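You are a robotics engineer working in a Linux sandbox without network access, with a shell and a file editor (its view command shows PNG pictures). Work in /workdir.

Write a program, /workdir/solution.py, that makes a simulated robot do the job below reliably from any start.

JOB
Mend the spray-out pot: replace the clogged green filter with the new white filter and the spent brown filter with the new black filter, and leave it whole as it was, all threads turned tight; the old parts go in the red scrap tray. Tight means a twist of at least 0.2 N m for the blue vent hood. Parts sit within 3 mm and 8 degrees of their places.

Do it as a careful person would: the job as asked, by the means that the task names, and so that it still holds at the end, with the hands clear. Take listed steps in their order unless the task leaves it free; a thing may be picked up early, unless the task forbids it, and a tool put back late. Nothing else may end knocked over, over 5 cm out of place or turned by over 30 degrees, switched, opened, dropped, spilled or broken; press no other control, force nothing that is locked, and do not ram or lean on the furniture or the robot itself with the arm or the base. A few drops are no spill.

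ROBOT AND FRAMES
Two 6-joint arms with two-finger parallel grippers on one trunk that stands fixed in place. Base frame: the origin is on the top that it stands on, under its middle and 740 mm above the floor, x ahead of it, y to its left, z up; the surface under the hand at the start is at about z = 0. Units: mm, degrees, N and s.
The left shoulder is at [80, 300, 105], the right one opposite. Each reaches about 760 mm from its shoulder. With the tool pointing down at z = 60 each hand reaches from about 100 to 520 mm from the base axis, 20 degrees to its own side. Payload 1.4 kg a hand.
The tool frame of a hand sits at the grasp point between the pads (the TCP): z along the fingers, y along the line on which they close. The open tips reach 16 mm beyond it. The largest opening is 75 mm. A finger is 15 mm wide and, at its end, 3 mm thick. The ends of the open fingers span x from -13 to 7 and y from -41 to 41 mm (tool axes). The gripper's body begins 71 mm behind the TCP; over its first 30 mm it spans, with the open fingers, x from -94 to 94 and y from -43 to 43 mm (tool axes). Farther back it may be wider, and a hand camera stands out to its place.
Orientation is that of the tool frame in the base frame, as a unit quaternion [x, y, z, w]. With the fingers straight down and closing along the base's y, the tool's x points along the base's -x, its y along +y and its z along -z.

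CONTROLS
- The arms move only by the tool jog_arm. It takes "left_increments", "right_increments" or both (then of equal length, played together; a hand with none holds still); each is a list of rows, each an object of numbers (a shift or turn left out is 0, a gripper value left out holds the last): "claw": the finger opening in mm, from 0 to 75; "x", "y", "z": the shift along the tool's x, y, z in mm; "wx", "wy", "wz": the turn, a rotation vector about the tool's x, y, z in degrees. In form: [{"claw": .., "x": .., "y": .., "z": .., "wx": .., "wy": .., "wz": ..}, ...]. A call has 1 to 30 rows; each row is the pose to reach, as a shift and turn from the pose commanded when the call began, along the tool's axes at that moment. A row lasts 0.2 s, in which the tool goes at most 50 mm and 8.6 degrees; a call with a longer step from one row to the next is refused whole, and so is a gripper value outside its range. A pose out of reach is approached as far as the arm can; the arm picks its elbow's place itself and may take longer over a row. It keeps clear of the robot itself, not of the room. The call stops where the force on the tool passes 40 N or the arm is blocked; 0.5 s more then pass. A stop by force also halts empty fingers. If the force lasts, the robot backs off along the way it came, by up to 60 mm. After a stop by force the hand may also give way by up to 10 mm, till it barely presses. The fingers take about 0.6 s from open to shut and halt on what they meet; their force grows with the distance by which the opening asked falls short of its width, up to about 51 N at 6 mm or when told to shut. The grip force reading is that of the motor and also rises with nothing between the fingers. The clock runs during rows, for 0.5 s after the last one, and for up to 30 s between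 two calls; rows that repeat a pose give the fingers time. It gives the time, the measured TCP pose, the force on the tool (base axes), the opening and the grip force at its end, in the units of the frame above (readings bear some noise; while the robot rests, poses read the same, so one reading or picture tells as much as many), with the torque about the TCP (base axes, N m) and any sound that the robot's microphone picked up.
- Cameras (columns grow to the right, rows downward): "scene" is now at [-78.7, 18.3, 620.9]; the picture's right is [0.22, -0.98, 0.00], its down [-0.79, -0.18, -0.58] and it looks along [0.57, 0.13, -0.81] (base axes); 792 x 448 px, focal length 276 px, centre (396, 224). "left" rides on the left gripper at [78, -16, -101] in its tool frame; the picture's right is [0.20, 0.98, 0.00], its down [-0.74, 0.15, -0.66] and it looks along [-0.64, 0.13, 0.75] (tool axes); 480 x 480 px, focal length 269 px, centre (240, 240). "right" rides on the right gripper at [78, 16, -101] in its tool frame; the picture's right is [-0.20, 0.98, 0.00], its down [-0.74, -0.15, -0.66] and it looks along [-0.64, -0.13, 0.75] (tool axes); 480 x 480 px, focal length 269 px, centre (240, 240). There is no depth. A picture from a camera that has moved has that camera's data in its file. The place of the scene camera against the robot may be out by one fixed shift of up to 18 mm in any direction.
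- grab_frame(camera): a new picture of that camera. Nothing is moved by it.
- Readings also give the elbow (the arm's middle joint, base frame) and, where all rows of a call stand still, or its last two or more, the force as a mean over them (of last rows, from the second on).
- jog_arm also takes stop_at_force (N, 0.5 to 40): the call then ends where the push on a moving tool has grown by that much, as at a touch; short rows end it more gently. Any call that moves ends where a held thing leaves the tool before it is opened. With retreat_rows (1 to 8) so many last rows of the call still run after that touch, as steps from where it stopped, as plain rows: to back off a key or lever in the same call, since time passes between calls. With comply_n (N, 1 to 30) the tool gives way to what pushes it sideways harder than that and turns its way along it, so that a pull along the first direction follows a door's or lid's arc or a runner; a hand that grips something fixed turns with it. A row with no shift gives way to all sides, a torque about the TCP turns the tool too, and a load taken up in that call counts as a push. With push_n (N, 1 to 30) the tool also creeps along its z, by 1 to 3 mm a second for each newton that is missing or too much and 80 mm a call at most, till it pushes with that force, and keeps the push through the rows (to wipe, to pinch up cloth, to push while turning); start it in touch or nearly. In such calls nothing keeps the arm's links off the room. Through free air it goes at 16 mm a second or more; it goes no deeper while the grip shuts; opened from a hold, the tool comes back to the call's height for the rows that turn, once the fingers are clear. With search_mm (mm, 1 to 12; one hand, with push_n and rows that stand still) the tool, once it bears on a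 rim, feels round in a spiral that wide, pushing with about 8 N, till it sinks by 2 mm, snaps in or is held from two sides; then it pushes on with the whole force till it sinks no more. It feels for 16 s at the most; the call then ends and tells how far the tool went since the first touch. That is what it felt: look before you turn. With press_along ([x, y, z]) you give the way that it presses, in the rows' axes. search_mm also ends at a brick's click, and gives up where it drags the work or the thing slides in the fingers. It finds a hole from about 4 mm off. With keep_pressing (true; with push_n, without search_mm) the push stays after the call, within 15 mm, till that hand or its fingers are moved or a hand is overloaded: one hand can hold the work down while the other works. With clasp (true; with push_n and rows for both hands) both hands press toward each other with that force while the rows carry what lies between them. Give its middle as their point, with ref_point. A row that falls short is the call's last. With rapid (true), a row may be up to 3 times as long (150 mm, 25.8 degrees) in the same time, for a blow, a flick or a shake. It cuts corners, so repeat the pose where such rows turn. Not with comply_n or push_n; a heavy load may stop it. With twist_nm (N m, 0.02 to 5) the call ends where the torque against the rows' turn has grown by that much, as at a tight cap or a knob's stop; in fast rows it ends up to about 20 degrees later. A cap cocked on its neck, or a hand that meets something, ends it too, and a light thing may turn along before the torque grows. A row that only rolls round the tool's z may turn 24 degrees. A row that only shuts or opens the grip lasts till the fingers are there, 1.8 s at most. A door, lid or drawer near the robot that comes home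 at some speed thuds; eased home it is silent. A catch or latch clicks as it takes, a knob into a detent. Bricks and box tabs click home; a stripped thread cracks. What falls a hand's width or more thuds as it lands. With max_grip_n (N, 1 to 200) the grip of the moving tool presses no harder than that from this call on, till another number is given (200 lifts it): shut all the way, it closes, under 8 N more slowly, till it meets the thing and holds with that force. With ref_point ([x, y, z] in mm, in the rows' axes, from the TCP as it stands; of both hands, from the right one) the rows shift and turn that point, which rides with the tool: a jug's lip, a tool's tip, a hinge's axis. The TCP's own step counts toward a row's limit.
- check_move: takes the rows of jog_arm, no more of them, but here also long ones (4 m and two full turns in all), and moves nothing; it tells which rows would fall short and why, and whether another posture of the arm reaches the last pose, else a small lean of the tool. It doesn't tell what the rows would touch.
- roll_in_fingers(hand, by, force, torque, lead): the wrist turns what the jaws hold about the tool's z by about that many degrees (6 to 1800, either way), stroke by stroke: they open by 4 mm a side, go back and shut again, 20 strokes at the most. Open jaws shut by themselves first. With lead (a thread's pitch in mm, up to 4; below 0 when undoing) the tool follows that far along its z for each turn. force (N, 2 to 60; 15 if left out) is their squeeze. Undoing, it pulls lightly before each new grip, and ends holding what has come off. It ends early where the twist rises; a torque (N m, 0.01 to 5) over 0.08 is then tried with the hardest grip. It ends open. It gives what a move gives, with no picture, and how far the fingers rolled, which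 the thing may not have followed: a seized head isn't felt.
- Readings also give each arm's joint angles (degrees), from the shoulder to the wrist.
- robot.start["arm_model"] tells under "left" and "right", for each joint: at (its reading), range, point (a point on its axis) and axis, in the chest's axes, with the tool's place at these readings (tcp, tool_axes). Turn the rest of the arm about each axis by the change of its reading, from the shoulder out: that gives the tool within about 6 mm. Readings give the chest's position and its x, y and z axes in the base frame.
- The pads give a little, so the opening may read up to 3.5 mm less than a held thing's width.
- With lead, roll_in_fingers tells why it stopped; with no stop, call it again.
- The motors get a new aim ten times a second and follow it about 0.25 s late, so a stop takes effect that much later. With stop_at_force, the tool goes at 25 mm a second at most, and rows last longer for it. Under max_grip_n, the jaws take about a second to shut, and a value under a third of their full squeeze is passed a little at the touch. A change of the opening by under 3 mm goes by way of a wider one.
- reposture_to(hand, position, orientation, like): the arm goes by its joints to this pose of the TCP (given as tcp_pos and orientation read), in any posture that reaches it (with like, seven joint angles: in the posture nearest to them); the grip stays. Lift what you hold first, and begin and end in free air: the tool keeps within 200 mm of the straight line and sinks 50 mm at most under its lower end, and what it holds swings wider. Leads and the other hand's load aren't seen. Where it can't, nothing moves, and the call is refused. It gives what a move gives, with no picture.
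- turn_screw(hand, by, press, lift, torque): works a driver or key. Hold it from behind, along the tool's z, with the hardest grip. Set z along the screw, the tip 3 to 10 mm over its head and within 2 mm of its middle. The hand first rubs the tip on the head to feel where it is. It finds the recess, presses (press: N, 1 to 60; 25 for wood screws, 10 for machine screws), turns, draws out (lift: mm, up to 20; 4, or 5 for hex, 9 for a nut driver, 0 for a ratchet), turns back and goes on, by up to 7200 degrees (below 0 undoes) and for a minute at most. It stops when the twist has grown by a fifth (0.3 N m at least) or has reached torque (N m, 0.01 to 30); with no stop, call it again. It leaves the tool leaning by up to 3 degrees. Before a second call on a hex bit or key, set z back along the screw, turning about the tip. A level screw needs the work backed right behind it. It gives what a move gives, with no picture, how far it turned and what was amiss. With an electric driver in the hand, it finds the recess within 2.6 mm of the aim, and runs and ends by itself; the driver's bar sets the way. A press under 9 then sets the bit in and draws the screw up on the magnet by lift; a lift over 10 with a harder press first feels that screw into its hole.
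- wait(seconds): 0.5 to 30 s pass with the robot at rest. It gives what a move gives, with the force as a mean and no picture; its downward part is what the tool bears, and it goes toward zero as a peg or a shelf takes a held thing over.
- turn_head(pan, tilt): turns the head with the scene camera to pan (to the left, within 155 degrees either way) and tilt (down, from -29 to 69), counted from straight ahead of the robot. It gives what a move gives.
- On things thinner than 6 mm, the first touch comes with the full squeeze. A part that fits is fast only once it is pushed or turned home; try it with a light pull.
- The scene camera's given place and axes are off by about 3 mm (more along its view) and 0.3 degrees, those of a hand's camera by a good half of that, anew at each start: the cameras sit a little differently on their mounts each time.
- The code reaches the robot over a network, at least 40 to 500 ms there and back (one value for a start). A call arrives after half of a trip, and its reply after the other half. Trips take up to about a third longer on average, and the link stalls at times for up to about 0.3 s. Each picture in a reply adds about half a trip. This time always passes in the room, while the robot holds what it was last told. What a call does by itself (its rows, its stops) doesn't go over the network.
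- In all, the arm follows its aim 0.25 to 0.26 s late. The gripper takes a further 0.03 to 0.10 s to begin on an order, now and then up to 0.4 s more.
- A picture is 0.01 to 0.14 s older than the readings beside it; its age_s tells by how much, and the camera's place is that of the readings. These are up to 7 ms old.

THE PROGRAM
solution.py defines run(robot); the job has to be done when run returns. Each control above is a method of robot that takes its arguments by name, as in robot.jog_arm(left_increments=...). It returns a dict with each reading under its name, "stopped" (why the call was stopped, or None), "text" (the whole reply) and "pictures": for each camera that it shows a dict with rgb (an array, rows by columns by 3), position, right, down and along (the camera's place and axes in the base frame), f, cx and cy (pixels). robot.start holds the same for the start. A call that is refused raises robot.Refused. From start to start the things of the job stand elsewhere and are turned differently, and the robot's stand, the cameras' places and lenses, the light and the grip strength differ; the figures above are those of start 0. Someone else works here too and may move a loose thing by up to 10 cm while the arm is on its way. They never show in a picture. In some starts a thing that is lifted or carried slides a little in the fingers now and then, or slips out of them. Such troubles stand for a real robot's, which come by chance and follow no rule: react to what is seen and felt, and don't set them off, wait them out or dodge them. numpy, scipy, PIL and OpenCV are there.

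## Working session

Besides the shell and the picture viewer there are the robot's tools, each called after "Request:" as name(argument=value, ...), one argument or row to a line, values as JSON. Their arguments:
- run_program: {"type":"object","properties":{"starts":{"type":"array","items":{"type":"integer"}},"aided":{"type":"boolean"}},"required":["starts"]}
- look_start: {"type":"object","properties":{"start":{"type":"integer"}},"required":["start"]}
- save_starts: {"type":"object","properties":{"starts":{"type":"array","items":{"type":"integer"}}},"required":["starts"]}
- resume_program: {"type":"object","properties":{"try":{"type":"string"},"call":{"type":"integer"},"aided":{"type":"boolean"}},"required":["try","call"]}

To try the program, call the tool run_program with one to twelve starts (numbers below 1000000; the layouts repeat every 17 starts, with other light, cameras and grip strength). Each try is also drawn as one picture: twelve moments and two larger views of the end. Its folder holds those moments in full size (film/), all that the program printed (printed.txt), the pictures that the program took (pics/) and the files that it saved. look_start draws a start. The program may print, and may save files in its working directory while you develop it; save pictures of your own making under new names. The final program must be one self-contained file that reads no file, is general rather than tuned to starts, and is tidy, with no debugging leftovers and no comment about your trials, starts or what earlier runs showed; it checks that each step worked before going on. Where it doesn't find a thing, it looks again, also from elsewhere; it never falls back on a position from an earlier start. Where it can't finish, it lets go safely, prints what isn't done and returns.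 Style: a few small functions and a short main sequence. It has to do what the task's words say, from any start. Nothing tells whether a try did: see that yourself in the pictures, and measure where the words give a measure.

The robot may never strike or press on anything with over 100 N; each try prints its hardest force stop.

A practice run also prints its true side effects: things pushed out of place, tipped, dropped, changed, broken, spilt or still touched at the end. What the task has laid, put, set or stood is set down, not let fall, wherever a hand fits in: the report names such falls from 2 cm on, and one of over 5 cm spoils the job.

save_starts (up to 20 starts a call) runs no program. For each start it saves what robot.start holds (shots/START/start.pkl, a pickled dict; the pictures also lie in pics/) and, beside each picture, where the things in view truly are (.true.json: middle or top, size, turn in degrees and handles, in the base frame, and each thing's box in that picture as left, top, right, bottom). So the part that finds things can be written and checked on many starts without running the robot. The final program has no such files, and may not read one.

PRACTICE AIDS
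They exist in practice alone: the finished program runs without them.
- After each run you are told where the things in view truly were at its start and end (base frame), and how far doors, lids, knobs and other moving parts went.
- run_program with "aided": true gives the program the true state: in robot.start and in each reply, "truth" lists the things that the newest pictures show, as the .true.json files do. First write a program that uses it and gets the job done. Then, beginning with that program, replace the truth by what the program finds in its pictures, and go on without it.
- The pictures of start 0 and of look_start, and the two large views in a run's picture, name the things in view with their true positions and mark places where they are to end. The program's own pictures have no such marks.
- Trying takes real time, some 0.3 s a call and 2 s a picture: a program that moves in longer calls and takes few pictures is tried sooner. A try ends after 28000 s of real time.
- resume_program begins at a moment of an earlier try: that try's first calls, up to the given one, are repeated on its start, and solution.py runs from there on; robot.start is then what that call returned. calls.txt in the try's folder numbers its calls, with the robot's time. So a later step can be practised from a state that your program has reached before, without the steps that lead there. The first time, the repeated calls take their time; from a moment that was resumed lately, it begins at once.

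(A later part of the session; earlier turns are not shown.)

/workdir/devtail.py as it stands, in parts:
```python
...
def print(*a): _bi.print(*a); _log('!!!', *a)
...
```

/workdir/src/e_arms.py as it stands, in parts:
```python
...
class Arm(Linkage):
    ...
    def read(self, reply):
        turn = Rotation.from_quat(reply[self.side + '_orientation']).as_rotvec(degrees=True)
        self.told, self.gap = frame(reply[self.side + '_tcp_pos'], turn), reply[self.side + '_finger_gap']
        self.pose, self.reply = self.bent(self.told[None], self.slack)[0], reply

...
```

Request:
run_program(
  starts=[220,221,222,223,224,225,227,228,229,230,233,236],
  aided=true,
)

```text
start 220: the program ran to its end; ended at 683 s after 416 calls; force stops 2, the hardest at 48 N; side effects: none; picture: runs/023_start220/film.png
truly, at the start (base frame, mm): spray-out pot middle [248.0, -90.0, 71.0], turned -68.0 degrees; white filter middle [168.0, 70.0, 17.0], turned 128.0 degrees; black filter middle [127.0, 208.0, 13.0], turned -162.0 degrees; blue vent hood middle [262.0, -125.0, 121.0], turned -68.0 degrees; scrap tray top [413.0, -321.0, 4.0], turned -81.0 degrees; red scrap tray middle [413.0, -321.0, 11.0], turned -81.0 degrees; red bead middle [619.0, -382.0, 7.0], turned -44.0 degrees; spray-out pot leaflet middle [439.0, 77.0, 133.0], turned -39.0 degrees; filter board middle [103.0, 110.0, 7.0], turned -48.0 degrees
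truly, at the end (base frame, mm): spray-out pot middle [247.0, -90.0, 71.0], turned -69.0 degrees; white filter middle [260.0, -125.0, 114.0], turned 92.0 degrees; black filter middle [127.0, 208.0, 13.0], turned -162.0 degrees; blue vent hood middle [230.0, -278.0, 23.0], turned -9.0 degrees; clogged green filter middle [408.0, -289.0, 12.0], turned -171.0 degrees; spent brown filter middle [418.0, -360.0, 12.0], turned 50.0 degrees; scrap tray top [414.0, -323.0, 4.0], turned -81.0 degrees; red scrap tray middle [414.0, -323.0, 11.0], turned -81.0 degrees; spray-out pot leaflet middle [439.0, 77.0, 133.0], turned -39.0 degrees; filter board middle [103.0, 110.0, 7.0], turned -48.0 degrees; red bead middle [619.0, -382.0, 7.0], turned -44.0 degrees
the brown filter slipped out of the fingers
the brown filter is not where it was
the brown filter is not where it was
the green filter slipped out of the fingers
the white filter slipped out of the fingers
there is no room for a hand with the black filter
there is no room for a hand with the black filter
there is no room for a hand with the black filter
there is no room for a hand with the black filter
there is no room for a hand with the black filter
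there is no room for a hand with the black filter
Not done: fit the black filter, screw the hood on tight

start 221: the program ran to its end; ended at 719 s after 360 calls; force stops 0; side effects: none; picture: runs/023_start221/film.png
truly, at the start (base frame, mm): spray-out pot middle [298.0, 1.0, 71.0], turned -112.0 degrees; white filter middle [339.0, 387.0, 8.0], turned -113.0 degrees; black filter middle [302.0, 286.0, 15.0], turned -75.0 degrees; blue vent hood middle [283.0, -34.0, 121.0], turned -112.0 degrees; scrap tray top [307.0, -239.0, 4.0], turned -105.0 degrees; red scrap tray middle [307.0, -239.0, 11.0], turned -105.0 degrees; red bead middle [318.0, -458.0, 7.0], turned -89.0 degrees; filter board middle [224.0, 218.0, 7.0], turned -97.0 degrees; spray-out pot leaflet middle [545.0, -26.0, 133.0], turned -86.0 degrees
truly, at the end (base frame, mm): spray-out pot middle [298.0, 1.0, 71.0], turned -112.0 degrees; white filter middle [284.0, -33.0, 114.0], turned 173.0 degrees; black filter middle [284.0, -33.0, 130.0], turned -117.0 degrees; blue vent hood middle [284.0, -34.0, 121.0], turned 17.0 degrees; clogged green filter middle [298.0, -274.0, 12.0], turned -125.0 degrees; spent brown filter middle [323.0, -204.0, 12.0], turned 180.0 degrees; scrap tray top [307.0, -239.0, 4.0], turned -105.0 degrees; red scrap tray middle [307.0, -239.0, 11.0], turned -105.0 degrees; filter board middle [224.0, 218.0, 7.0], turned -97.0 degrees; red bead middle [318.0, -458.0, 7.0], turned -89.0 degrees; spray-out pot leaflet middle [545.0, -26.0, 133.0], turned -86.0 degrees; brass key peg middle [-42.0, -118.0, 11.0], turned -89.0 degrees
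the brown filter slipped out of the fingers
the green filter slipped out of the fingers
the black filter slipped out of the fingers
the hood slipped out of the fingers
The pot is mended.

start 222: the program ran to its end; ended at 524 s after 229 calls; force stops 0; side effects: none; picture: runs/023_start222/film.png
truly, at the start (base frame, mm): spray-out pot middle [317.0, 22.0, 71.0], turned -51.0 degrees; white filter middle [408.0, 273.0, 8.0], turned 105.0 degrees; black filter middle [368.0, 372.0, 8.0], turned 111.0 degrees; blue vent hood middle [341.0, -6.0, 121.0], turned -51.0 degrees; scrap tray top [286.0, -233.0, 4.0], turned -107.0 degrees; red scrap tray middle [286.0, -233.0, 11.0], turned -107.0 degrees; filter board middle [282.0, 234.0, 7.0], turned -90.0 degrees; red bead middle [318.0, -458.0, 7.0], turned -89.0 degrees; spray-out pot leaflet middle [548.0, 23.0, 133.0], turned -90.0 degrees
truly, at the end (base frame, mm): spray-out pot middle [317.0, 21.0, 71.0], turned -49.0 degrees; white filter middle [408.0, 273.0, 8.0], turned 105.0 degrees; black filter middle [368.0, 372.0, 8.0], turned 111.0 degrees; blue vent hood middle [241.0, -43.0, 23.0], turned 51.0 degrees; clogged green filter middle [346.0, -8.0, 139.0], turned -63.0 degrees; spent brown filter middle [300.0, -198.0, 12.0], turned -73.0 degrees; scrap tray top [286.0, -233.0, 4.0], turned -107.0 degrees; red scrap tray middle [286.0, -233.0, 11.0], turned -107.0 degrees; filter board middle [282.0, 234.0, 7.0], turned -90.0 degrees; red bead middle [318.0, -458.0, 7.0], turned -89.0 degrees; spray-out pot leaflet middle [548.0, 23.0, 133.0], turned -90.0 degrees
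the hood slipped out of the fingers
the green filter slipped out of the fingers
the green filter is nowhere to be seen
the green filter is nowhere to be seen
the green filter is nowhere to be seen
the green filter is nowhere to be seen
the green filter is nowhere to be seen
Not done: scrap the green filter, fit the white filter, fit the black filter, screw the hood on tight

start 223: the program ran to its end; ended at 985 s after 437 calls; force stops 0; side effects: none; picture: runs/023_start223/film.png
truly, at the start (base frame, mm): spray-out pot middle [146.0, 151.0, 71.0], turned -165.0 degrees; white filter middle [372.0, 370.0, 8.0], turned 135.0 degrees; black filter middle [259.0, 294.0, 17.0], turned 165.0 degrees; blue vent hood middle [110.0, 141.0, 121.0], turned -165.0 degrees; scrap tray top [169.0, -66.0, 4.0], turned -58.0 degrees; red bead middle [268.0, -308.0, 7.0], turned -89.0 degrees; filter board middle [204.0, 353.0, 7.0], turned -87.0 degrees; spray-out pot leaflet middle [475.0, 54.0, 133.0], turned -100.0 degrees; red scrap tray middle [169.0, -66.0, 11.0], turned -58.0 degrees
truly, at the end (base frame, mm): spray-out pot middle [124.0, 159.0, 71.0], turned -90.0 degrees; white filter middle [125.0, 122.0, 114.0], turned 45.0 degrees; black filter middle [124.0, 123.0, 130.0], turned 131.0 degrees; blue vent hood middle [177.0, 70.0, 31.0], turned 117.0 degrees; clogged green filter middle [149.0, -31.0, 12.0], turned -82.0 degrees; spent brown filter middle [191.0, -96.0, 12.0], turned -92.0 degrees; scrap tray top [169.0, -66.0, 4.0], turned -58.0 degrees; red bead middle [268.0, -308.0, 7.0], turned -89.0 degrees; filter board middle [204.0, 353.0, 7.0], turned -87.0 degrees; red scrap tray middle [169.0, -66.0, 11.0],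 turned -58.0 degrees; spray-out pot leaflet middle [475.0, 54.0, 133.0], turned -100.0 degrees
the hood slipped out of the fingers
the left hand was held up on its way
the brown filter slipped out of the fingers
the green filter slipped out of the fingers
the hood slipped out of the fingers
the hood is nowhere to be seen
the hood is nowhere to be seen
the hood is nowhere to be seen
the hood is nowhere to be seen
the hood is nowhere to be seen
Not done: screw the hood on tight

start 224: the program ran to its end; ended at 364 s after 192 calls; force stops 0; side effects: none; picture: runs/023_start224/film.png
truly, at the start (base frame, mm): spray-out pot middle [192.0, -27.0, 71.0], turned -117.0 degrees; white filter middle [302.0, 336.0, 15.0], turned 109.0 degrees; black filter middle [337.0, 82.0, 8.0], turned 98.0 degrees; blue vent hood middle [175.0, -61.0, 121.0], turned -117.0 degrees; scrap tray top [236.0, -279.0, 4.0], turned -119.0 degrees; filter board middle [343.0, 243.0, 7.0], turned -110.0 degrees; red scrap tray middle [236.0, -279.0, 11.0], turned -119.0 degrees; red bead middle [318.0, -458.0, 7.0], turned -89.0 degrees; spray-out pot leaflet middle [540.0, -119.0, 133.0], turned -88.0 degrees
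truly, at the end (base frame, mm): spray-out pot middle [192.0, -27.0, 71.0], turned -116.0 degrees; white filter middle [302.0, 336.0, 15.0], turned 109.0 degrees; black filter middle [337.0, 82.0, 8.0], turned 98.0 degrees; blue vent hood middle [-30.0, 198.0, 23.0], turned -36.0 degrees; clogged green filter middle [176.0, -61.0, 114.0], turned -116.0 degrees; spent brown filter middle [176.0, -61.0, 130.0], turned -116.0 degrees; scrap tray top [236.0, -279.0, 4.0], turned -119.0 degrees; red scrap tray middle [236.0, -279.0, 11.0], turned -119.0 degrees; filter board middle [343.0, 243.0, 7.0], turned -110.0 degrees; red bead middle [318.0, -458.0, 7.0], turned -89.0 degrees; spray-out pot leaflet middle [540.0, -119.0, 133.0], turned -88.0 degrees; brass key peg middle [-42.0, -118.0, 11.0], turned -89.0 degrees
the hood slipped out of the fingers
the hood is nowhere to be seen
the hood is nowhere to be seen
the hood is nowhere to be seen
the hood is nowhere to be seen
the hood is nowhere to be seen
Not done: take the hood off, scrap the brown filter, scrap the green filter, fit the white filter, fit the black filter, screw the hood on tight

start 225: the program ran to its end; ended at 708 s after 341 calls; force stops 0; side effects: none; picture: runs/023_start225/film.png
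truly, at the start (base frame, mm): spray-out pot middle [338.0, -11.0, 71.0], turned -93.0 degrees; white filter middle [220.0, -6.0, 8.0], turned 33.0 degrees; black filter middle [272.0, 343.0, 8.0], turned 1.0 degrees; blue vent hood middle [337.0, -48.0, 121.0], turned -93.0 degrees; scrap tray top [289.0, -247.0, 4.0], turned -86.0 degrees; red scrap tray middle [289.0, -247.0, 11.0], turned -86.0 degrees; filter board middle [301.0, 190.0, 7.0], turned -91.0 degrees; spray-out pot leaflet middle [582.0, -57.0, 133.0], turned -89.0 degrees
truly, at the end (base frame, mm): spray-out pot middle [339.0, -11.0, 71.0], turned -93.0 degrees; blue vent hood middle [336.0, -48.0, 121.0], turned 91.0 degrees; clogged green filter middle [286.0, -209.0, 12.0], turned -86.0 degrees; spent brown filter middle [292.0, -289.0, 12.0], turned 174.0 degrees; scrap tray top [289.0, -247.0, 4.0], turned -86.0 degrees; red scrap tray middle [289.0, -247.0, 11.0], turned -86.0 degrees; filter board middle [301.0, 190.0, 7.0], turned -91.0 degrees; red bead middle [318.0, -508.0, 7.0], turned -89.0 degrees; brass key peg middle [-42.0, -168.0, 11.0], turned -89.0 degrees; spray-out pot leaflet middle [582.0, -57.0, 133.0], turned -89.0 degrees
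the hood slipped out of the fingers
the brown filter slipped out of the fingers
the white filter slipped out of the fingers
the hood slipped out of the fingers
The pot is mended.

start 227: the program ran to its end; ended at 392 s after 189 calls; force stops 0; side effects: none; picture: runs/023_start227/film.png
truly, at the start (base frame, mm): spray-out pot middle [202.0, -85.0, 71.0], turned -80.0 degrees; white filter middle [199.0, 104.0, 13.0], turned -82.0 degrees; black filter middle [340.0, 14.0, 8.0], turned 60.0 degrees; blue vent hood middle [208.0, -122.0, 121.0], turned -80.0 degrees; scrap tray top [266.0, -305.0, 4.0], turned -60.0 degrees; red scrap tray middle [266.0, -305.0, 11.0], turned -60.0 degrees; filter board middle [233.0, 200.0, 7.0], turned -102.0 degrees; spray-out pot leaflet middle [521.0, -38.0, 133.0], turned -86.0 degrees
truly, at the end (base frame, mm): spray-out pot middle [202.0, -85.0, 71.0], turned -80.0 degrees; white filter middle [199.0, 104.0, 13.0], turned -82.0 degrees; black filter middle [340.0, 14.0, 8.0], turned 60.0 degrees; blue vent hood middle [536.0, -377.0, 29.0], turned -39.0 degrees; clogged green filter middle [208.0, -121.0, 114.0], turned -78.0 degrees; spent brown filter middle [209.0, -121.0, 130.0], turned -78.0 degrees; scrap tray top [266.0, -305.0, 4.0], turned -60.0 degrees; red scrap tray middle [266.0, -305.0, 11.0], turned -60.0 degrees; filter board middle [233.0, 200.0, 7.0], turned -102.0 degrees; red bead middle [268.0, -508.0, 7.0], turned -89.0 degrees; spray-out pot leaflet middle [521.0, -38.0, 133.0], turned -86.0 degrees; brass key peg middle [-92.0, -168.0, 11.0], turned -89.0 degrees
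the hood slipped out of the fingers
the hood is nowhere to be seen
the hood is nowhere to be seen
the hood is nowhere to be seen
the hood is nowhere to be seen
the hood is nowhere to be seen
Not done: take the hood off, scrap the brown filter, scrap the green filter, fit the white filter, fit the black filter, screw the hood on tight

start 228: the program ran to its end; ended at 1076 s after 446 calls; force stops 0; side effects: none; picture: runs/023_start228/film.png
truly, at the start (base frame, mm): spray-out pot middle [241.0, 29.0, 71.0], turned -87.0 degrees; white filter middle [274.0, 327.0, 14.0], turned -180.0 degrees; black filter middle [375.0, 272.0, 8.0], turned -38.0 degrees; blue vent hood middle [243.0, -8.0, 121.0], turned -87.0 degrees; scrap tray top [277.0, -256.0, 4.0], turned -101.0 degrees; red scrap tray middle [277.0, -256.0, 11.0], turned -101.0 degrees; filter board middle [241.0, 226.0, 7.0], turned -84.0 degrees; spray-out pot leaflet middle [562.0, 36.0, 133.0], turned -92.0 degrees
truly, at the end (base frame, mm): spray-out pot middle [241.0, 29.0, 71.0], turned -87.0 degrees; white filter middle [244.0, -7.0, 114.0], turned 111.0 degrees; black filter middle [244.0, -9.0, 130.0], turned -76.0 degrees; blue vent hood middle [116.0, -148.0, 29.0], turned -8.0 degrees; clogged green filter middle [265.0, -293.0, 12.0], turned -103.0 degrees; spent brown filter middle [286.0, -219.0, 12.0], turned -66.0 degrees; scrap tray top [277.0, -255.0, 4.0], turned -101.0 degrees; red scrap tray middle [277.0, -255.0, 11.0], turned -101.0 degrees; filter board middle [241.0, 226.0, 7.0], turned -84.0 degrees; red bead middle [318.0, -458.0, 7.0], turned -89.0 degrees; spray-out pot leaflet middle [562.0, 36.0, 133.0], turned -92.0 degrees
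the hood slipped out of the fingers
the brown filter slipped out of the fingers
the white filter slipped out of the fingers
the black filter is not where it was
no hand can get at the hood
no hand can get at the hood
no hand can get at the hood
no hand can get at the hood
no hand can get at the hood
no hand can get at the hood
Not done: screw the hood on tight

start 229: the program ran to its end; ended at 699 s after 331 calls; force stops 0; side effects: none; picture: runs/023_start229/film.png
truly, at the start (base frame, mm): spray-out pot middle [253.0, -16.0, 71.0], turned -72.0 degrees; white filter middle [447.0, 363.0, 8.0], turned 13.0 degrees; black filter middle [212.0, 211.0, 14.0], turned 46.0 degrees; blue vent hood middle [264.0, -51.0, 121.0], turned -72.0 degrees; scrap tray top [241.0, -248.0, 4.0], turned -81.0 degrees; filter board middle [296.0, 224.0, 7.0], turned -106.0 degrees; red scrap tray middle [241.0, -248.0, 11.0], turned -81.0 degrees; red bead middle [318.0, -458.0, 7.0], turned -89.0 degrees; spray-out pot leaflet middle [543.0, -111.0, 133.0], turned -102.0 degrees
truly, at the end (base frame, mm): spray-out pot middle [253.0, -16.0, 71.0], turned -72.0 degrees; white filter middle [265.0, -52.0, 114.0], turned -57.0 degrees; black filter middle [265.0, -52.0, 130.0], turned -44.0 degrees; blue vent hood middle [189.0, -84.0, 35.0], turned -176.0 degrees; clogged green filter middle [229.0, -221.0, 12.0], turned -49.0 degrees; spent brown filter middle [248.0, -291.0, 12.0], turned -156.0 degrees; scrap tray top [241.0, -248.0, 4.0], turned -81.0 degrees; red scrap tray middle [241.0, -248.0, 11.0], turned -81.0 degrees; filter board middle [296.0, 224.0, 7.0], turned -106.0 degrees; red bead middle [318.0, -458.0, 7.0], turned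 -89.0 degrees; spray-out pot leaflet middle [543.0, -111.0, 133.0], turned -102.0 degrees
the brown filter slipped out of the fingers
the green filter slipped out of the fingers
the white filter slipped out of the fingers
the hood slipped out of the fingers
the hood is nowhere to be seen
the hood is nowhere to be seen
the hood is nowhere to be seen
the hood is nowhere to be seen
the hood is nowhere to be seen
Not done: screw the hood on tight

start 230: the program ran to its end; ended at 741 s after 385 calls; force stops 0; side effects: none; picture: runs/023_start230/film.png
truly, at the start (base frame, mm): spray-out pot middle [180.0, 24.0, 71.0], turned -52.0 degrees; white filter middle [364.0, 232.0, 13.0], turned 114.0 degrees; black filter middle [207.0, 251.0, 14.0], turned -6.0 degrees; blue vent hood middle [202.0, -6.0, 121.0], turned -52.0 degrees; scrap tray top [260.0, -193.0, 4.0], turned -92.0 degrees; filter board middle [284.0, 243.0, 7.0], turned -92.0 degrees; red scrap tray middle [260.0, -193.0, 11.0], turned -92.0 degrees; red bead middle [318.0, -458.0, 7.0], turned -89.0 degrees; spray-out pot leaflet middle [556.0, -18.0, 133.0], turned -92.0 degrees
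truly, at the end (base frame, mm): spray-out pot middle [180.0, 24.0, 71.0], turned -52.0 degrees; white filter middle [203.0, -6.0, 114.0], turned 4.0 degrees; black filter middle [203.0, -6.0, 130.0], turned -157.0 degrees; blue vent hood middle [203.0, -6.0, 121.0], turned 33.0 degrees; clogged green filter middle [257.0, -231.0, 12.0], turned -64.0 degrees; spent brown filter middle [262.0, -157.0, 12.0], turned -66.0 degrees; scrap tray top [260.0, -193.0, 4.0], turned -92.0 degrees; filter board middle [283.0, 243.0, 7.0], turned -93.0 degrees; red scrap tray middle [260.0, -193.0, 11.0], turned -92.0 degrees; red bead middle [318.0, -458.0, 7.0], turned -89.0 degrees; brass key peg middle [-42.0, -118.0, 11.0], turned -89.0 degrees; spray-out pot leaflet middle [556.0, -18.0, 133.0], turned -92.0 degrees
the hood slipped out of the fingers
the white filter slipped out of the fingers
the black filter slipped out of the fingers
there is no room for a hand with the black filter
the hood slipped out of the fingers
The pot is mended.

start 233: the program ran to its end; ended at 404 s after 202 calls; force stops 0; side effects: none; picture: runs/023_start233/film.png
truly, at the start (base frame, mm): spray-out pot middle [204.0, -68.0, 71.0], turned -55.0 degrees; white filter middle [308.0, 275.0, 17.0], turned -164.0 degrees; black filter middle [121.0, 116.0, 8.0], turned 126.0 degrees; blue vent hood middle [225.0, -99.0, 121.0], turned -55.0 degrees; scrap tray top [266.0, -290.0, 4.0], turned -99.0 degrees; red scrap tray middle [266.0, -290.0, 11.0], turned -99.0 degrees; filter board middle [310.0, 193.0, 7.0], turned -84.0 degrees; spray-out pot leaflet middle [509.0, -86.0, 133.0], turned -94.0 degrees
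truly, at the end (base frame, mm): spray-out pot middle [204.0, -68.0, 71.0], turned -54.0 degrees; white filter middle [307.0, -488.0, 21.0], turned 158.0 degrees; black filter middle [156.0, 11.0, 8.0], turned 117.0 degrees; blue vent hood middle [344.0, 24.0, 23.0], turned 102.0 degrees; clogged green filter middle [262.0, -331.0, 12.0], turned -172.0 degrees; spent brown filter middle [273.0, -254.0, 12.0], turned -69.0 degrees; scrap tray top [267.0, -290.0, 4.0], turned -99.0 degrees; red scrap tray middle [267.0, -290.0, 11.0], turned -99.0 degrees; filter board middle [310.0, 193.0, 7.0], turned -84.0 degrees; spray-out pot leaflet middle [509.0, -86.0, 133.0], turned -94.0 degrees; brass key peg middle [-42.0, -168.0, 11.0], turned -89.0 degrees
the hood slipped out of the fingers
the brown filter slipped out of the fingers
the white filter slipped out of the fingers
the black filter slipped out of the fingers
the black filter is not where it was
there is no room for a hand with the black filter
there is no room for a hand with the black filter
there is no room for a hand with the black filter
there is no room for a hand with the black filter
Not done: fit the black filter, screw the hood on tight

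start 236: the program ran to its end; ended at 704 s after 384 calls; force stops 0; side effects: none; picture: runs/023_start236/film.png
truly, at the start (base frame, mm): spray-out pot middle [212.0, -39.0, 71.0], turned -109.0 degrees; white filter middle [219.0, 109.0, 8.0], turned 73.0 degrees; black filter middle [382.0, 216.0, 8.0], turned -149.0 degrees; blue vent hood middle [200.0, -74.0, 121.0], turned -109.0 degrees; scrap tray top [243.0, -289.0, 4.0], turned -65.0 degrees; filter board middle [249.0, 262.0, 7.0], turned -95.0 degrees; red scrap tray middle [243.0, -289.0, 11.0], turned -65.0 degrees; red bead middle [318.0, -458.0, 7.0], turned -89.0 degrees; spray-out pot leaflet middle [527.0, -48.0, 133.0], turned -90.0 degrees
truly, at the end (base frame, mm): spray-out pot middle [213.0, -38.0, 71.0], turned -111.0 degrees; white filter middle [201.0, -72.0, 114.0], turned -16.0 degrees; black filter middle [200.0, -73.0, 130.0], turned 156.0 degrees; blue vent hood middle [239.0, 126.0, 29.0], turned 75.0 degrees; clogged green filter middle [229.0, -256.0, 12.0], turned 179.0 degrees; spent brown filter middle [254.0, -317.0, 12.0], turned 172.0 degrees; scrap tray top [243.0, -289.0, 4.0], turned -65.0 degrees; red scrap tray middle [243.0, -289.0, 11.0], turned -65.0 degrees; filter board middle [249.0, 262.0, 7.0], turned -95.0 degrees; red bead middle [318.0, -458.0, 7.0], turned -89.0 degrees; spray-out pot leaflet middle [527.0, -48.0, 133.0], turned -90.0 degrees; brass key peg middle [-42.0, -118.0, 11.0], turned -89.0 degrees
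the hood slipped out of the fingers
the hood is nowhere to be seen
the hood is nowhere to be seen
the brown filter slipped out of the fingers
the white filter slipped out of the fingers
the white filter is not where it was
the hood slipped out of the fingers
the hood is nowhere to be seen
the hood is nowhere to be seen
the hood is nowhere to be seen
the hood is nowhere to be seen
the hood is nowhere to be seen
Not done: screw the hood on tight
```

```bash
cd /workdir && cat > t_drops.py <<'E'
import glob,re,sys,pickle
for lg in sorted(glob.glob(f'runs/{sys.argv[1]}*/log.txt')):
    L=open(lg).read().split('\n'); print(lg[5:-8],next((l[4:].replace(' filter','').replace("'",'') for l in L if l.startswith('@@@ {')),''))
    for i,l in enumerate(L):
        m=re.match(r'@@@ drop (.*) at \[(.*)\]',l)
        if not m: continue
        res=[]
        for l2 in L[i+1:]:
            if l2.startswith('@@@ drop'): break
            k=re.match(r'    v(\d+) #\d+ (NO )?'+m[1]+r' m=(\S+).* true (\[.*?\]) yaw \S+ tilt (\d+)',l2)
            if k: res.append(k)
            if l2.startswith('   approach') and res: break
        print('    ',m[1][:5],m[2].split(),'->',*( [res[-1][4],'tilt',res[-1][5],'v'+res[-1][1],'NOT seen' if res[-1][2] else 'seen '+res[-1][3],f'({len(res)} looks)'] if res else ['caught']))
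E
python t_drops.py 023
```

```text
023_start220 {white: hover, green: lift, hood2: lift, brown: mid}
     brown ['293.3', '-150.8', '184.8'] -> [335.0, -147.0, 8.0] tilt 0 v28 seen 0.46 (1 looks)
     green ['250.7', '-130.6', '187.6'] -> [408.0, -289.0, 12.0] tilt 0 v55 seen 0.62 (1 looks)
     white ['249.5', '-128.6', '189.4'] -> caught
023_start221 {black: lift, green: lift, brown: mid, hood2: lift}
     brown ['310.7', '-88.2', '168.'] -> [320.0, -110.0, 8.0] tilt 0 v28 seen 0.69 (1 looks)
     green ['281.8', '-37.1', '188.1'] -> [298.0, -274.0, 12.0] tilt 0 v43 seen 0.60 (1 looks)
     black ['294.1', '288.4', '82.8'] -> [333.0, 311.0, 8.0] tilt 0 v55 seen 0.64 (1 looks)
     hood ['140.1', '-84.', '104.5'] -> [143.0, -79.0, 23.0] tilt 0 v66 seen 0.75 (1 looks)
023_start222 {hood: mid, white: mid, hood2: lift, green: lift}
     hood ['214.', '27.2', '175.5'] -> [241.0, -43.0, 23.0] tilt 0 v24 seen 0.62 (1 looks)
     green ['338.6', '-11.', '188.5'] -> [346.0, -8.0, 139.0] tilt 35 v98 NOT seen (66 looks)
023_start223 {hood: lift, hood2: mid, brown: lift, green: lift}
     hood ['91.5', '128.9', '201.7'] -> [109.0, 137.0, 127.0] tilt 0 v24 seen 0.64 (1 looks)
     brown ['105.6', '113.6', '203.7'] -> [191.0, -96.0, 12.0] tilt 0 v57 seen 0.64 (1 looks)
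     green ['106.5', '113.2', '188.1'] -> [149.0, -31.0, 12.0] tilt 0 v67 seen 0.60 (1 looks)
     hood ['159.9', '118.8', '215.4'] -> [177.0, 70.0, 31.0] tilt 87 v153 NOT seen (66 looks)
023_start224 {hood: mid, brown: hover, green: lift, hood2: lift}
     hood ['142.4', '12.3', '195.6'] -> [-30.0, 198.0, 23.0] tilt 180 v88 NOT seen (66 looks)
023_start225 {hood2: lift, white: mid, brown: lift, hood: hover}
     hood ['96.5', '92.7', '106.'] -> [91.0, 105.0, 23.0] tilt 0 v25 seen 0.67 (1 looks)
     brown ['342.9', '-55.1', '202.7'] -> [292.0, -289.0, 12.0] tilt 0 v34 seen 0.68 (1 looks)
     white ['301.2', '-26.4', '149.4'] -> [128.0, 56.0, 8.0] tilt 0 v44 seen 0.80 (2 looks)
     hood ['100.2', '116.', '101.6'] -> [87.0, 105.0, 23.0] tilt 0 v62 seen 0.72 (1 looks)
023_start227 {brown: lift, hood2: lift, hood: lift, green: lift}
     hood ['209.5', '-130.4', '200.7'] -> [536.0, -377.0, 29.0] tilt 90 v87 NOT seen (66 looks)
023_start228 {brown: mid, hood2: lift, hood: hover, white: lift}
     hood ['115.1', '-103.3', '101.6'] -> [116.0, -148.0, 29.0] tilt 90 v27 seen 0.49 (3 looks)
     brown ['265.4', '-51.1', '184.2'] -> [424.0, -70.0, 8.0] tilt 0 v31 seen 0.58 (1 looks)
     white ['270.3', '335.5', '86.5'] -> [282.0, 377.0, 8.0] tilt 180 v46 seen 0.59 (1 looks)
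023_start229 {green: hover, hood2: hover, brown: lift, white: lift}
     brown ['262.5', '-48.8', '203.8'] -> [248.0, -291.0, 12.0] tilt 0 v33 seen 0.68 (1 looks)
     green ['227.4', '-220.4', '85.5'] -> [229.0, -221.0, 12.0] tilt 0 v37 seen 0.65 (1 looks)
     white ['447.8', '365.', '82.5'] -> [448.0, 363.0, 8.0] tilt 0 v42 seen 0.62 (1 looks)
     hood ['247.8', '-56.1', '207.'] -> [189.0, -84.0, 35.0] tilt 111 v127 NOT seen (66 looks)
023_start230 {hood2: mid, white: mid, black: lift, hood: hover}
     hood ['418.3', '-281.8', '104.8'] -> [460.0, -272.0, 23.0] tilt 0 v23 seen 0.75 (1 looks)
     white ['339.1', '131.1', '120.'] -> [329.0, 126.0, 8.0] tilt 0 v37 seen 0.80 (1 looks)
     black ['129.1', '235.1', '76.7'] -> [135.0, 234.0, 8.0] tilt 0 v52 seen 0.52 (1 looks)
     hood ['416.4', '-225.8', '237.'] -> [394.0, -210.0, 23.0] tilt 0 v72 seen 0.81 (2 looks)
023_start233 {white: hover, hood: hover, brown: lift, black: mid}
     hood ['335.3', '17.6', '103.'] -> [344.0, 24.0, 23.0] tilt 0 v23 seen 0.70 (1 looks)
     brown ['220.9', '-101.6', '203.'] -> [273.0, -254.0, 12.0] tilt 0 v32 seen 0.69 (1 looks)
     white ['224.6', '-99.4', '187.9'] -> [307.0, -488.0, 21.0] tilt 90 v43 seen 0.55 (3 looks)
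     black ['142.9', '71.8', '159.5'] -> [142.0, 68.0, 8.0] tilt 0 v47 seen 0.47 (1 looks)
023_start236 {hood2: lift, hood: mid, white: lift, brown: hover}
     hood ['181.4', '-27.2', '199.'] -> [178.0, 143.0, 23.0] tilt 180 v62 seen 0.47 (40 looks)
     brown ['251.4', '-324.6', '86.'] -> [253.0, -317.0, 12.0] tilt 0 v66 seen 0.65 (1 looks)
     white ['231.2', '95.4', '83.6'] -> [222.0, 105.0, 8.0] tilt 0 v76 seen 0.69 (1 looks)
     hood ['166.5', '146.5', '103.2'] -> [239.0, 126.0, 29.0] tilt 90 v165 NOT seen (66 looks)
```

```bash
cd /workdir; ls; wc -l src/*.py; cat build.sh; cat src/a_*.py src/b_*.py
```

```text
__pycache__
an1.py
build.sh
dev.py
devtail.py
dv.py
ed.py
exp1.py
exp2.py
exp3.py
exp4.py
exp5.py
exp6.py
exp7.py
geo.py
geo2.py
geo3.py
kin.py
lg.py
ll.sh
lo.sh
mkset.py
o1.txt
o2.txt
ovs.py
pics
runs
sep.pkl
set.pkl
shots
show.py
solution.py
src
src_old
src_prev
start0
t_black.py
t_chk.py
t_chk2.py
t_cls.py
t_col.py
t_dark.py
t_dark2.py
t_dark3.py
t_drops.py
t_head.py
t_leaf.py
t_leaf2.py
t_meas.py
t_off.py
t_plan.py
t_pol.py
t_potchain.py
t_potfit.py
t_potsearch.py
t_rw.py
t_scene.py
t_scene2.py
t_sep.py
t_spot.py
t_tmp.py
t_tmp2.py
t_tray.py
t_tw.py
t_white.py
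t_white2.py
t_wide.py
t_worst.py
tile.py
v1.py
vis0.py
   95 src/a_geometry.py
   87 src/b_shapes.py
  153 src/c_vision.py
  220 src/d_things.py
  176 src/e_arms.py
   76 src/f_plan.py
  120 src/g_bench.py
  252 src/h_steps.py
 1179 total
#!/bin/bash
# build.sh [final | extra dev file]
cd /workdir
cat src/[a-h]_*.py > solution.py
if [ "$1" != final ]; then cat devtail.py $1 >> solution.py; fi
python -m pyflakes solution.py 2>/dev/null | head; python -c "import ast;ast.parse(open('solution.py').read())"
"""Mend the spray-out pot: hood off, old filters to the scrap tray, new ones on, hood tight.

The head camera finds things roughly. Every grip and fit is then aimed with the hand's own camera,
by matching the outline of the thing to the picture, because the arms' readings are millimetres
and degrees off. The hands lean outward, as the wrist cannot point straight down at the height of
the hood, and so the hood is turned in strokes of the whole hand about the hood's axis.

Poses are 4 x 4 matrices; units are mm, degrees, N and N m.
"""
from functools import cached_property
from itertools import islice, product

import cv2
import numpy as np
from numpy.linalg import inv, norm
from scipy import ndimage
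from scipy.optimize import least_squares
from scipy.spatial.distance import cdist
from scipy.spatial.transform import Rotation


class Trouble(Exception):
    """A step did not work."""


# ---------------------------------------------------------------- geometry

AHEAD, LEFT, UP = np.eye(3)


def frame(at=(0, 0, 0), turn=(0, 0, 0)):
    """The pose at a point, turned by a rotation vector. Takes arrays of both as well."""
    at, turn = np.broadcast_arrays(at, turn)
    pose = np.zeros(at.shape[:-1] + (4, 4))
    axes = Rotation.from_rotvec(np.radians(turn).reshape(-1, 3)).as_matrix()
    pose[..., :3, :3], pose[..., :3, 3], pose[..., 3, 3] = axes.reshape(at.shape + (3,)), at, 1
    return pose


def spin(angle, axis=UP):
    return frame(turn=np.multiply.outer(angle, axis))


def rise(height):
    return frame(np.multiply.outer(height, UP))


def turn_of(pose):
    return Rotation.from_matrix(pose[..., :3, :3]).as_rotvec(degrees=True)


def apply(pose, points):
    return np.asarray(points, float) @ pose[:3, :3].T + pose[:3, 3]


def upright(at, axis=UP):
    """The pose at a point with z along an axis, reached by the least tilt."""
    return frame(at, angle_between(axis, UP) * unit(np.cross(UP, axis)))


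def unspun(pose):
    return upright(pose[:3, 3], pose[:3, 2])


def between(start, end, count=100):
    """Poses on the straight way from one pose to another."""
    share, change = np.linspace(0, 1, count)[:, None], inv(start) @ end
    return start @ frame(share * change[:3, 3], share * turn_of(change))


def apart(a, b):
    return norm(a[:3, 3] - b[:3, 3])


def unit(v):
    return v / (norm(v, axis=-1, keepdims=True) + 1e-9)


def heading_of(v):
    return np.degrees(np.arctan2(v[..., 1], v[..., 0]))


def angle_between(a, b):
    return np.degrees(np.arccos(np.clip(unit(a) @ unit(b), -1, 1)))


def circle(count):
    angles = np.linspace(0, 2 * np.pi, count, endpoint=False)
    return np.c_[np.cos(angles), np.sin(angles), np.zeros(count)]


def grid(xs, ys):
    return np.stack(np.meshgrid(xs, ys, 0.0, indexing='ij'), axis=-1)[:, :, 0]


# ---------------------------------------------------------------- shapes

ANY, DARK, BRIGHT, LIGHT_LINE, DARK_LINE = range(5)  # how an edge looks; DARK: darker inside


class Shape:
    """The edges that a thing shows. They run anticlockwise as seen, with the thing on their left.

    drums (x, radius, bottom, top) are solid and hide edges; rings (x, y, radius, z, look) are level
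    circles; sides (x, radius, bottom, top, look) are a drum's contours; lines are (start, end, look).
    """

    def __init__(self, drums=(), rings=(), sides=(), lines=()):
        self.drums, self.rings, self.sides, self.lines = drums, rings, sides, lines

    def topped(self, other, z):
        """This shape with another one set on it at a height."""
        return Shape([*self.drums, *(np.array(other.drums) + [0, 0, z, z])],
                     [*self.rings, *((x, y, radius, level + z, look) for x, y, radius, level, look in other.rings)],
                     [*self.sides, *((x, radius, low + z, high + z, look) for x, radius, low, high, look in other.sides)])

    def edges(self, eye):
        """Points, directions and looks of the edges that are visible from eye."""
        runs, lines = [], list(self.lines)
        for x, y, radius, z, look in self.rings:
            out = circle(int(np.clip(3 * radius, 10, 72)))
            runs.append(([x, y, z] + radius * out, out[:, [1, 0, 2]] * [-1, 1, 0], [look] * len(out)))
        for (x, radius, bottom, top, look), way in product(self.sides, (1, -1)):
            to_eye = eye[:2] - [x, 0]
            angle = np.arctan2(to_eye[1], to_eye[0]) + way * np.arccos(min(radius / norm(to_eye), 1))
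            ends = [(x + radius * np.cos(angle), radius * np.sin(angle), z) for z in (bottom, top)]
            lines.append((*ends[::way], look))
        for start, end, look in lines:
            span = np.subtract(end, start)
            count = int(np.clip(norm(span) / 3, 2, 16))
            along = (np.arange(count)[:, None] + 0.5) / count
            runs.append((start + along * span, np.tile(unit(span), (count, 1)), [look] * count))
        points, directions, looks = (np.concatenate(column) for column in zip(*runs))
        seen, ray = np.ones(len(points), bool), eye - points
        for x, radius, bottom, top in self.drums:
            enter, leave = np.sort(([bottom + 0.4, top - 0.4] - points[:, 2:]) / ray[:, 2:]).clip(0, 1).T
            off = points[:, :2] - [x, 0]
            nearest = np.clip(-(off * ray[:, :2]).sum(1) / (ray[:, :2] ** 2).sum(1), enter, leave)
            seen &= (leave <= enter) | (norm(off + nearest[:, None] * ray[:, :2], axis=1) > radius - 0.4)
        return points[seen], directions[seen], looks[seen]


def chain(corners, look):
    return [(a, b, look) for a, b in zip(corners, corners[1:])]


# The pot's origin is the foot of its post, on top of the threaded neck; x points away from the fork.
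POST_FOOT, POST_HEIGHT, HOOD_SEAT, THREAD_LENGTH = 106, 33, -8, 6
POT_DRUMS = [(0, 8, 0, 31), (0, 24, -8, 0), (-17, 48, -24, -10.5), (-17, 43, -84, -24), (-17, 47, -96, -83),
             (-17, 66, -106, -96)]
POT_RINGS = [(-17, 0, 47.8, -10.7, ANY), (-17, 0, 47.9, -23.7, DARK), (-17, 0, 66.2, -96.4, ANY),
             (-17, 0, 66, -106, DARK), (-17, 0, 47, -96.3, DARK)]
POT_SIDES = [(-17, 48, -24, -10, ANY)]
HOODED_POT = Shape(POT_DRUMS + [(0, 29, -8, 44)], POT_RINGS, POT_SIDES)
OPEN_POT = Shape(POT_DRUMS, POT_RINGS + [(0, 0, 8, z, DARK_LINE) for z in (7, 15, 23)], POT_SIDES + [(0, 8, 0, 30, ANY)])
BARE_POT = Shape(POT_DRUMS, OPEN_POT.rings + [(0, 0, 24, 0, ANY)], OPEN_POT.sides)

# A filter's and the hood's origin is the middle of its underside.
FILTER_DRUMS = [(0, 22.2, 0.5, 15.2)]
WHITE_FILTER = Shape(FILTER_DRUMS, [(0, 0, 22.3, 15.1, ANY), (0, 0, 8.8, 14.9, DARK), (0, 0, 22.4, 0, ANY)],
                     [(0, 22, 2, 14, ANY)])
DARK_FILTER = Shape(FILTER_DRUMS, [(0, 0, 21.5, 16, DARK), (0, 0, 22.5, 14.2, BRIGHT), (0, 0, 8.8, 14.9, ANY),
                                   (0, 0, 22.4, 1.3, DARK)], [(0, 21.3, 2, 14, ANY)])
HOOD = Shape([(0, 28.6, 0, 45.5)],
             [(0, 0, 28.7, 45.3, ANY), (0, 0, 29.3, 0.5, ANY)] + [(x, y, 3, 46, DARK) for x, y, _ in 17 * circle(8)],
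             [(0, 29, 2, 44, ANY)])

# The leaflet's origin is the middle of its foot; it leans back toward x.
LEAFLET_TOP, LEAFLET_SIDE = np.array([151, 0, 263]), 213 * LEFT
LEAFLET = Shape(lines=chain([LEAFLET_SIDE, -LEAFLET_SIDE, LEAFLET_TOP - LEAFLET_SIDE, LEAFLET_TOP + LEAFLET_SIDE,
                             LEAFLET_SIDE], BRIGHT))

# The contour of one finger in the tool frame, y counted outward from its pad.
FINGER = np.array([[-44.5, 0.7, -34.6], [-6.9, 0, 14.5], [5.6, 0, 15.2], [7.1, 2.1, 14.1], [7.7, 6.6, -13.4],
                   [-4.6, 31.7, -46.1]])


def finger_contours(gap):
    one = FINGER + gap / 2 * LEFT
    return one[::-1], one * [1, -1, 1]
```

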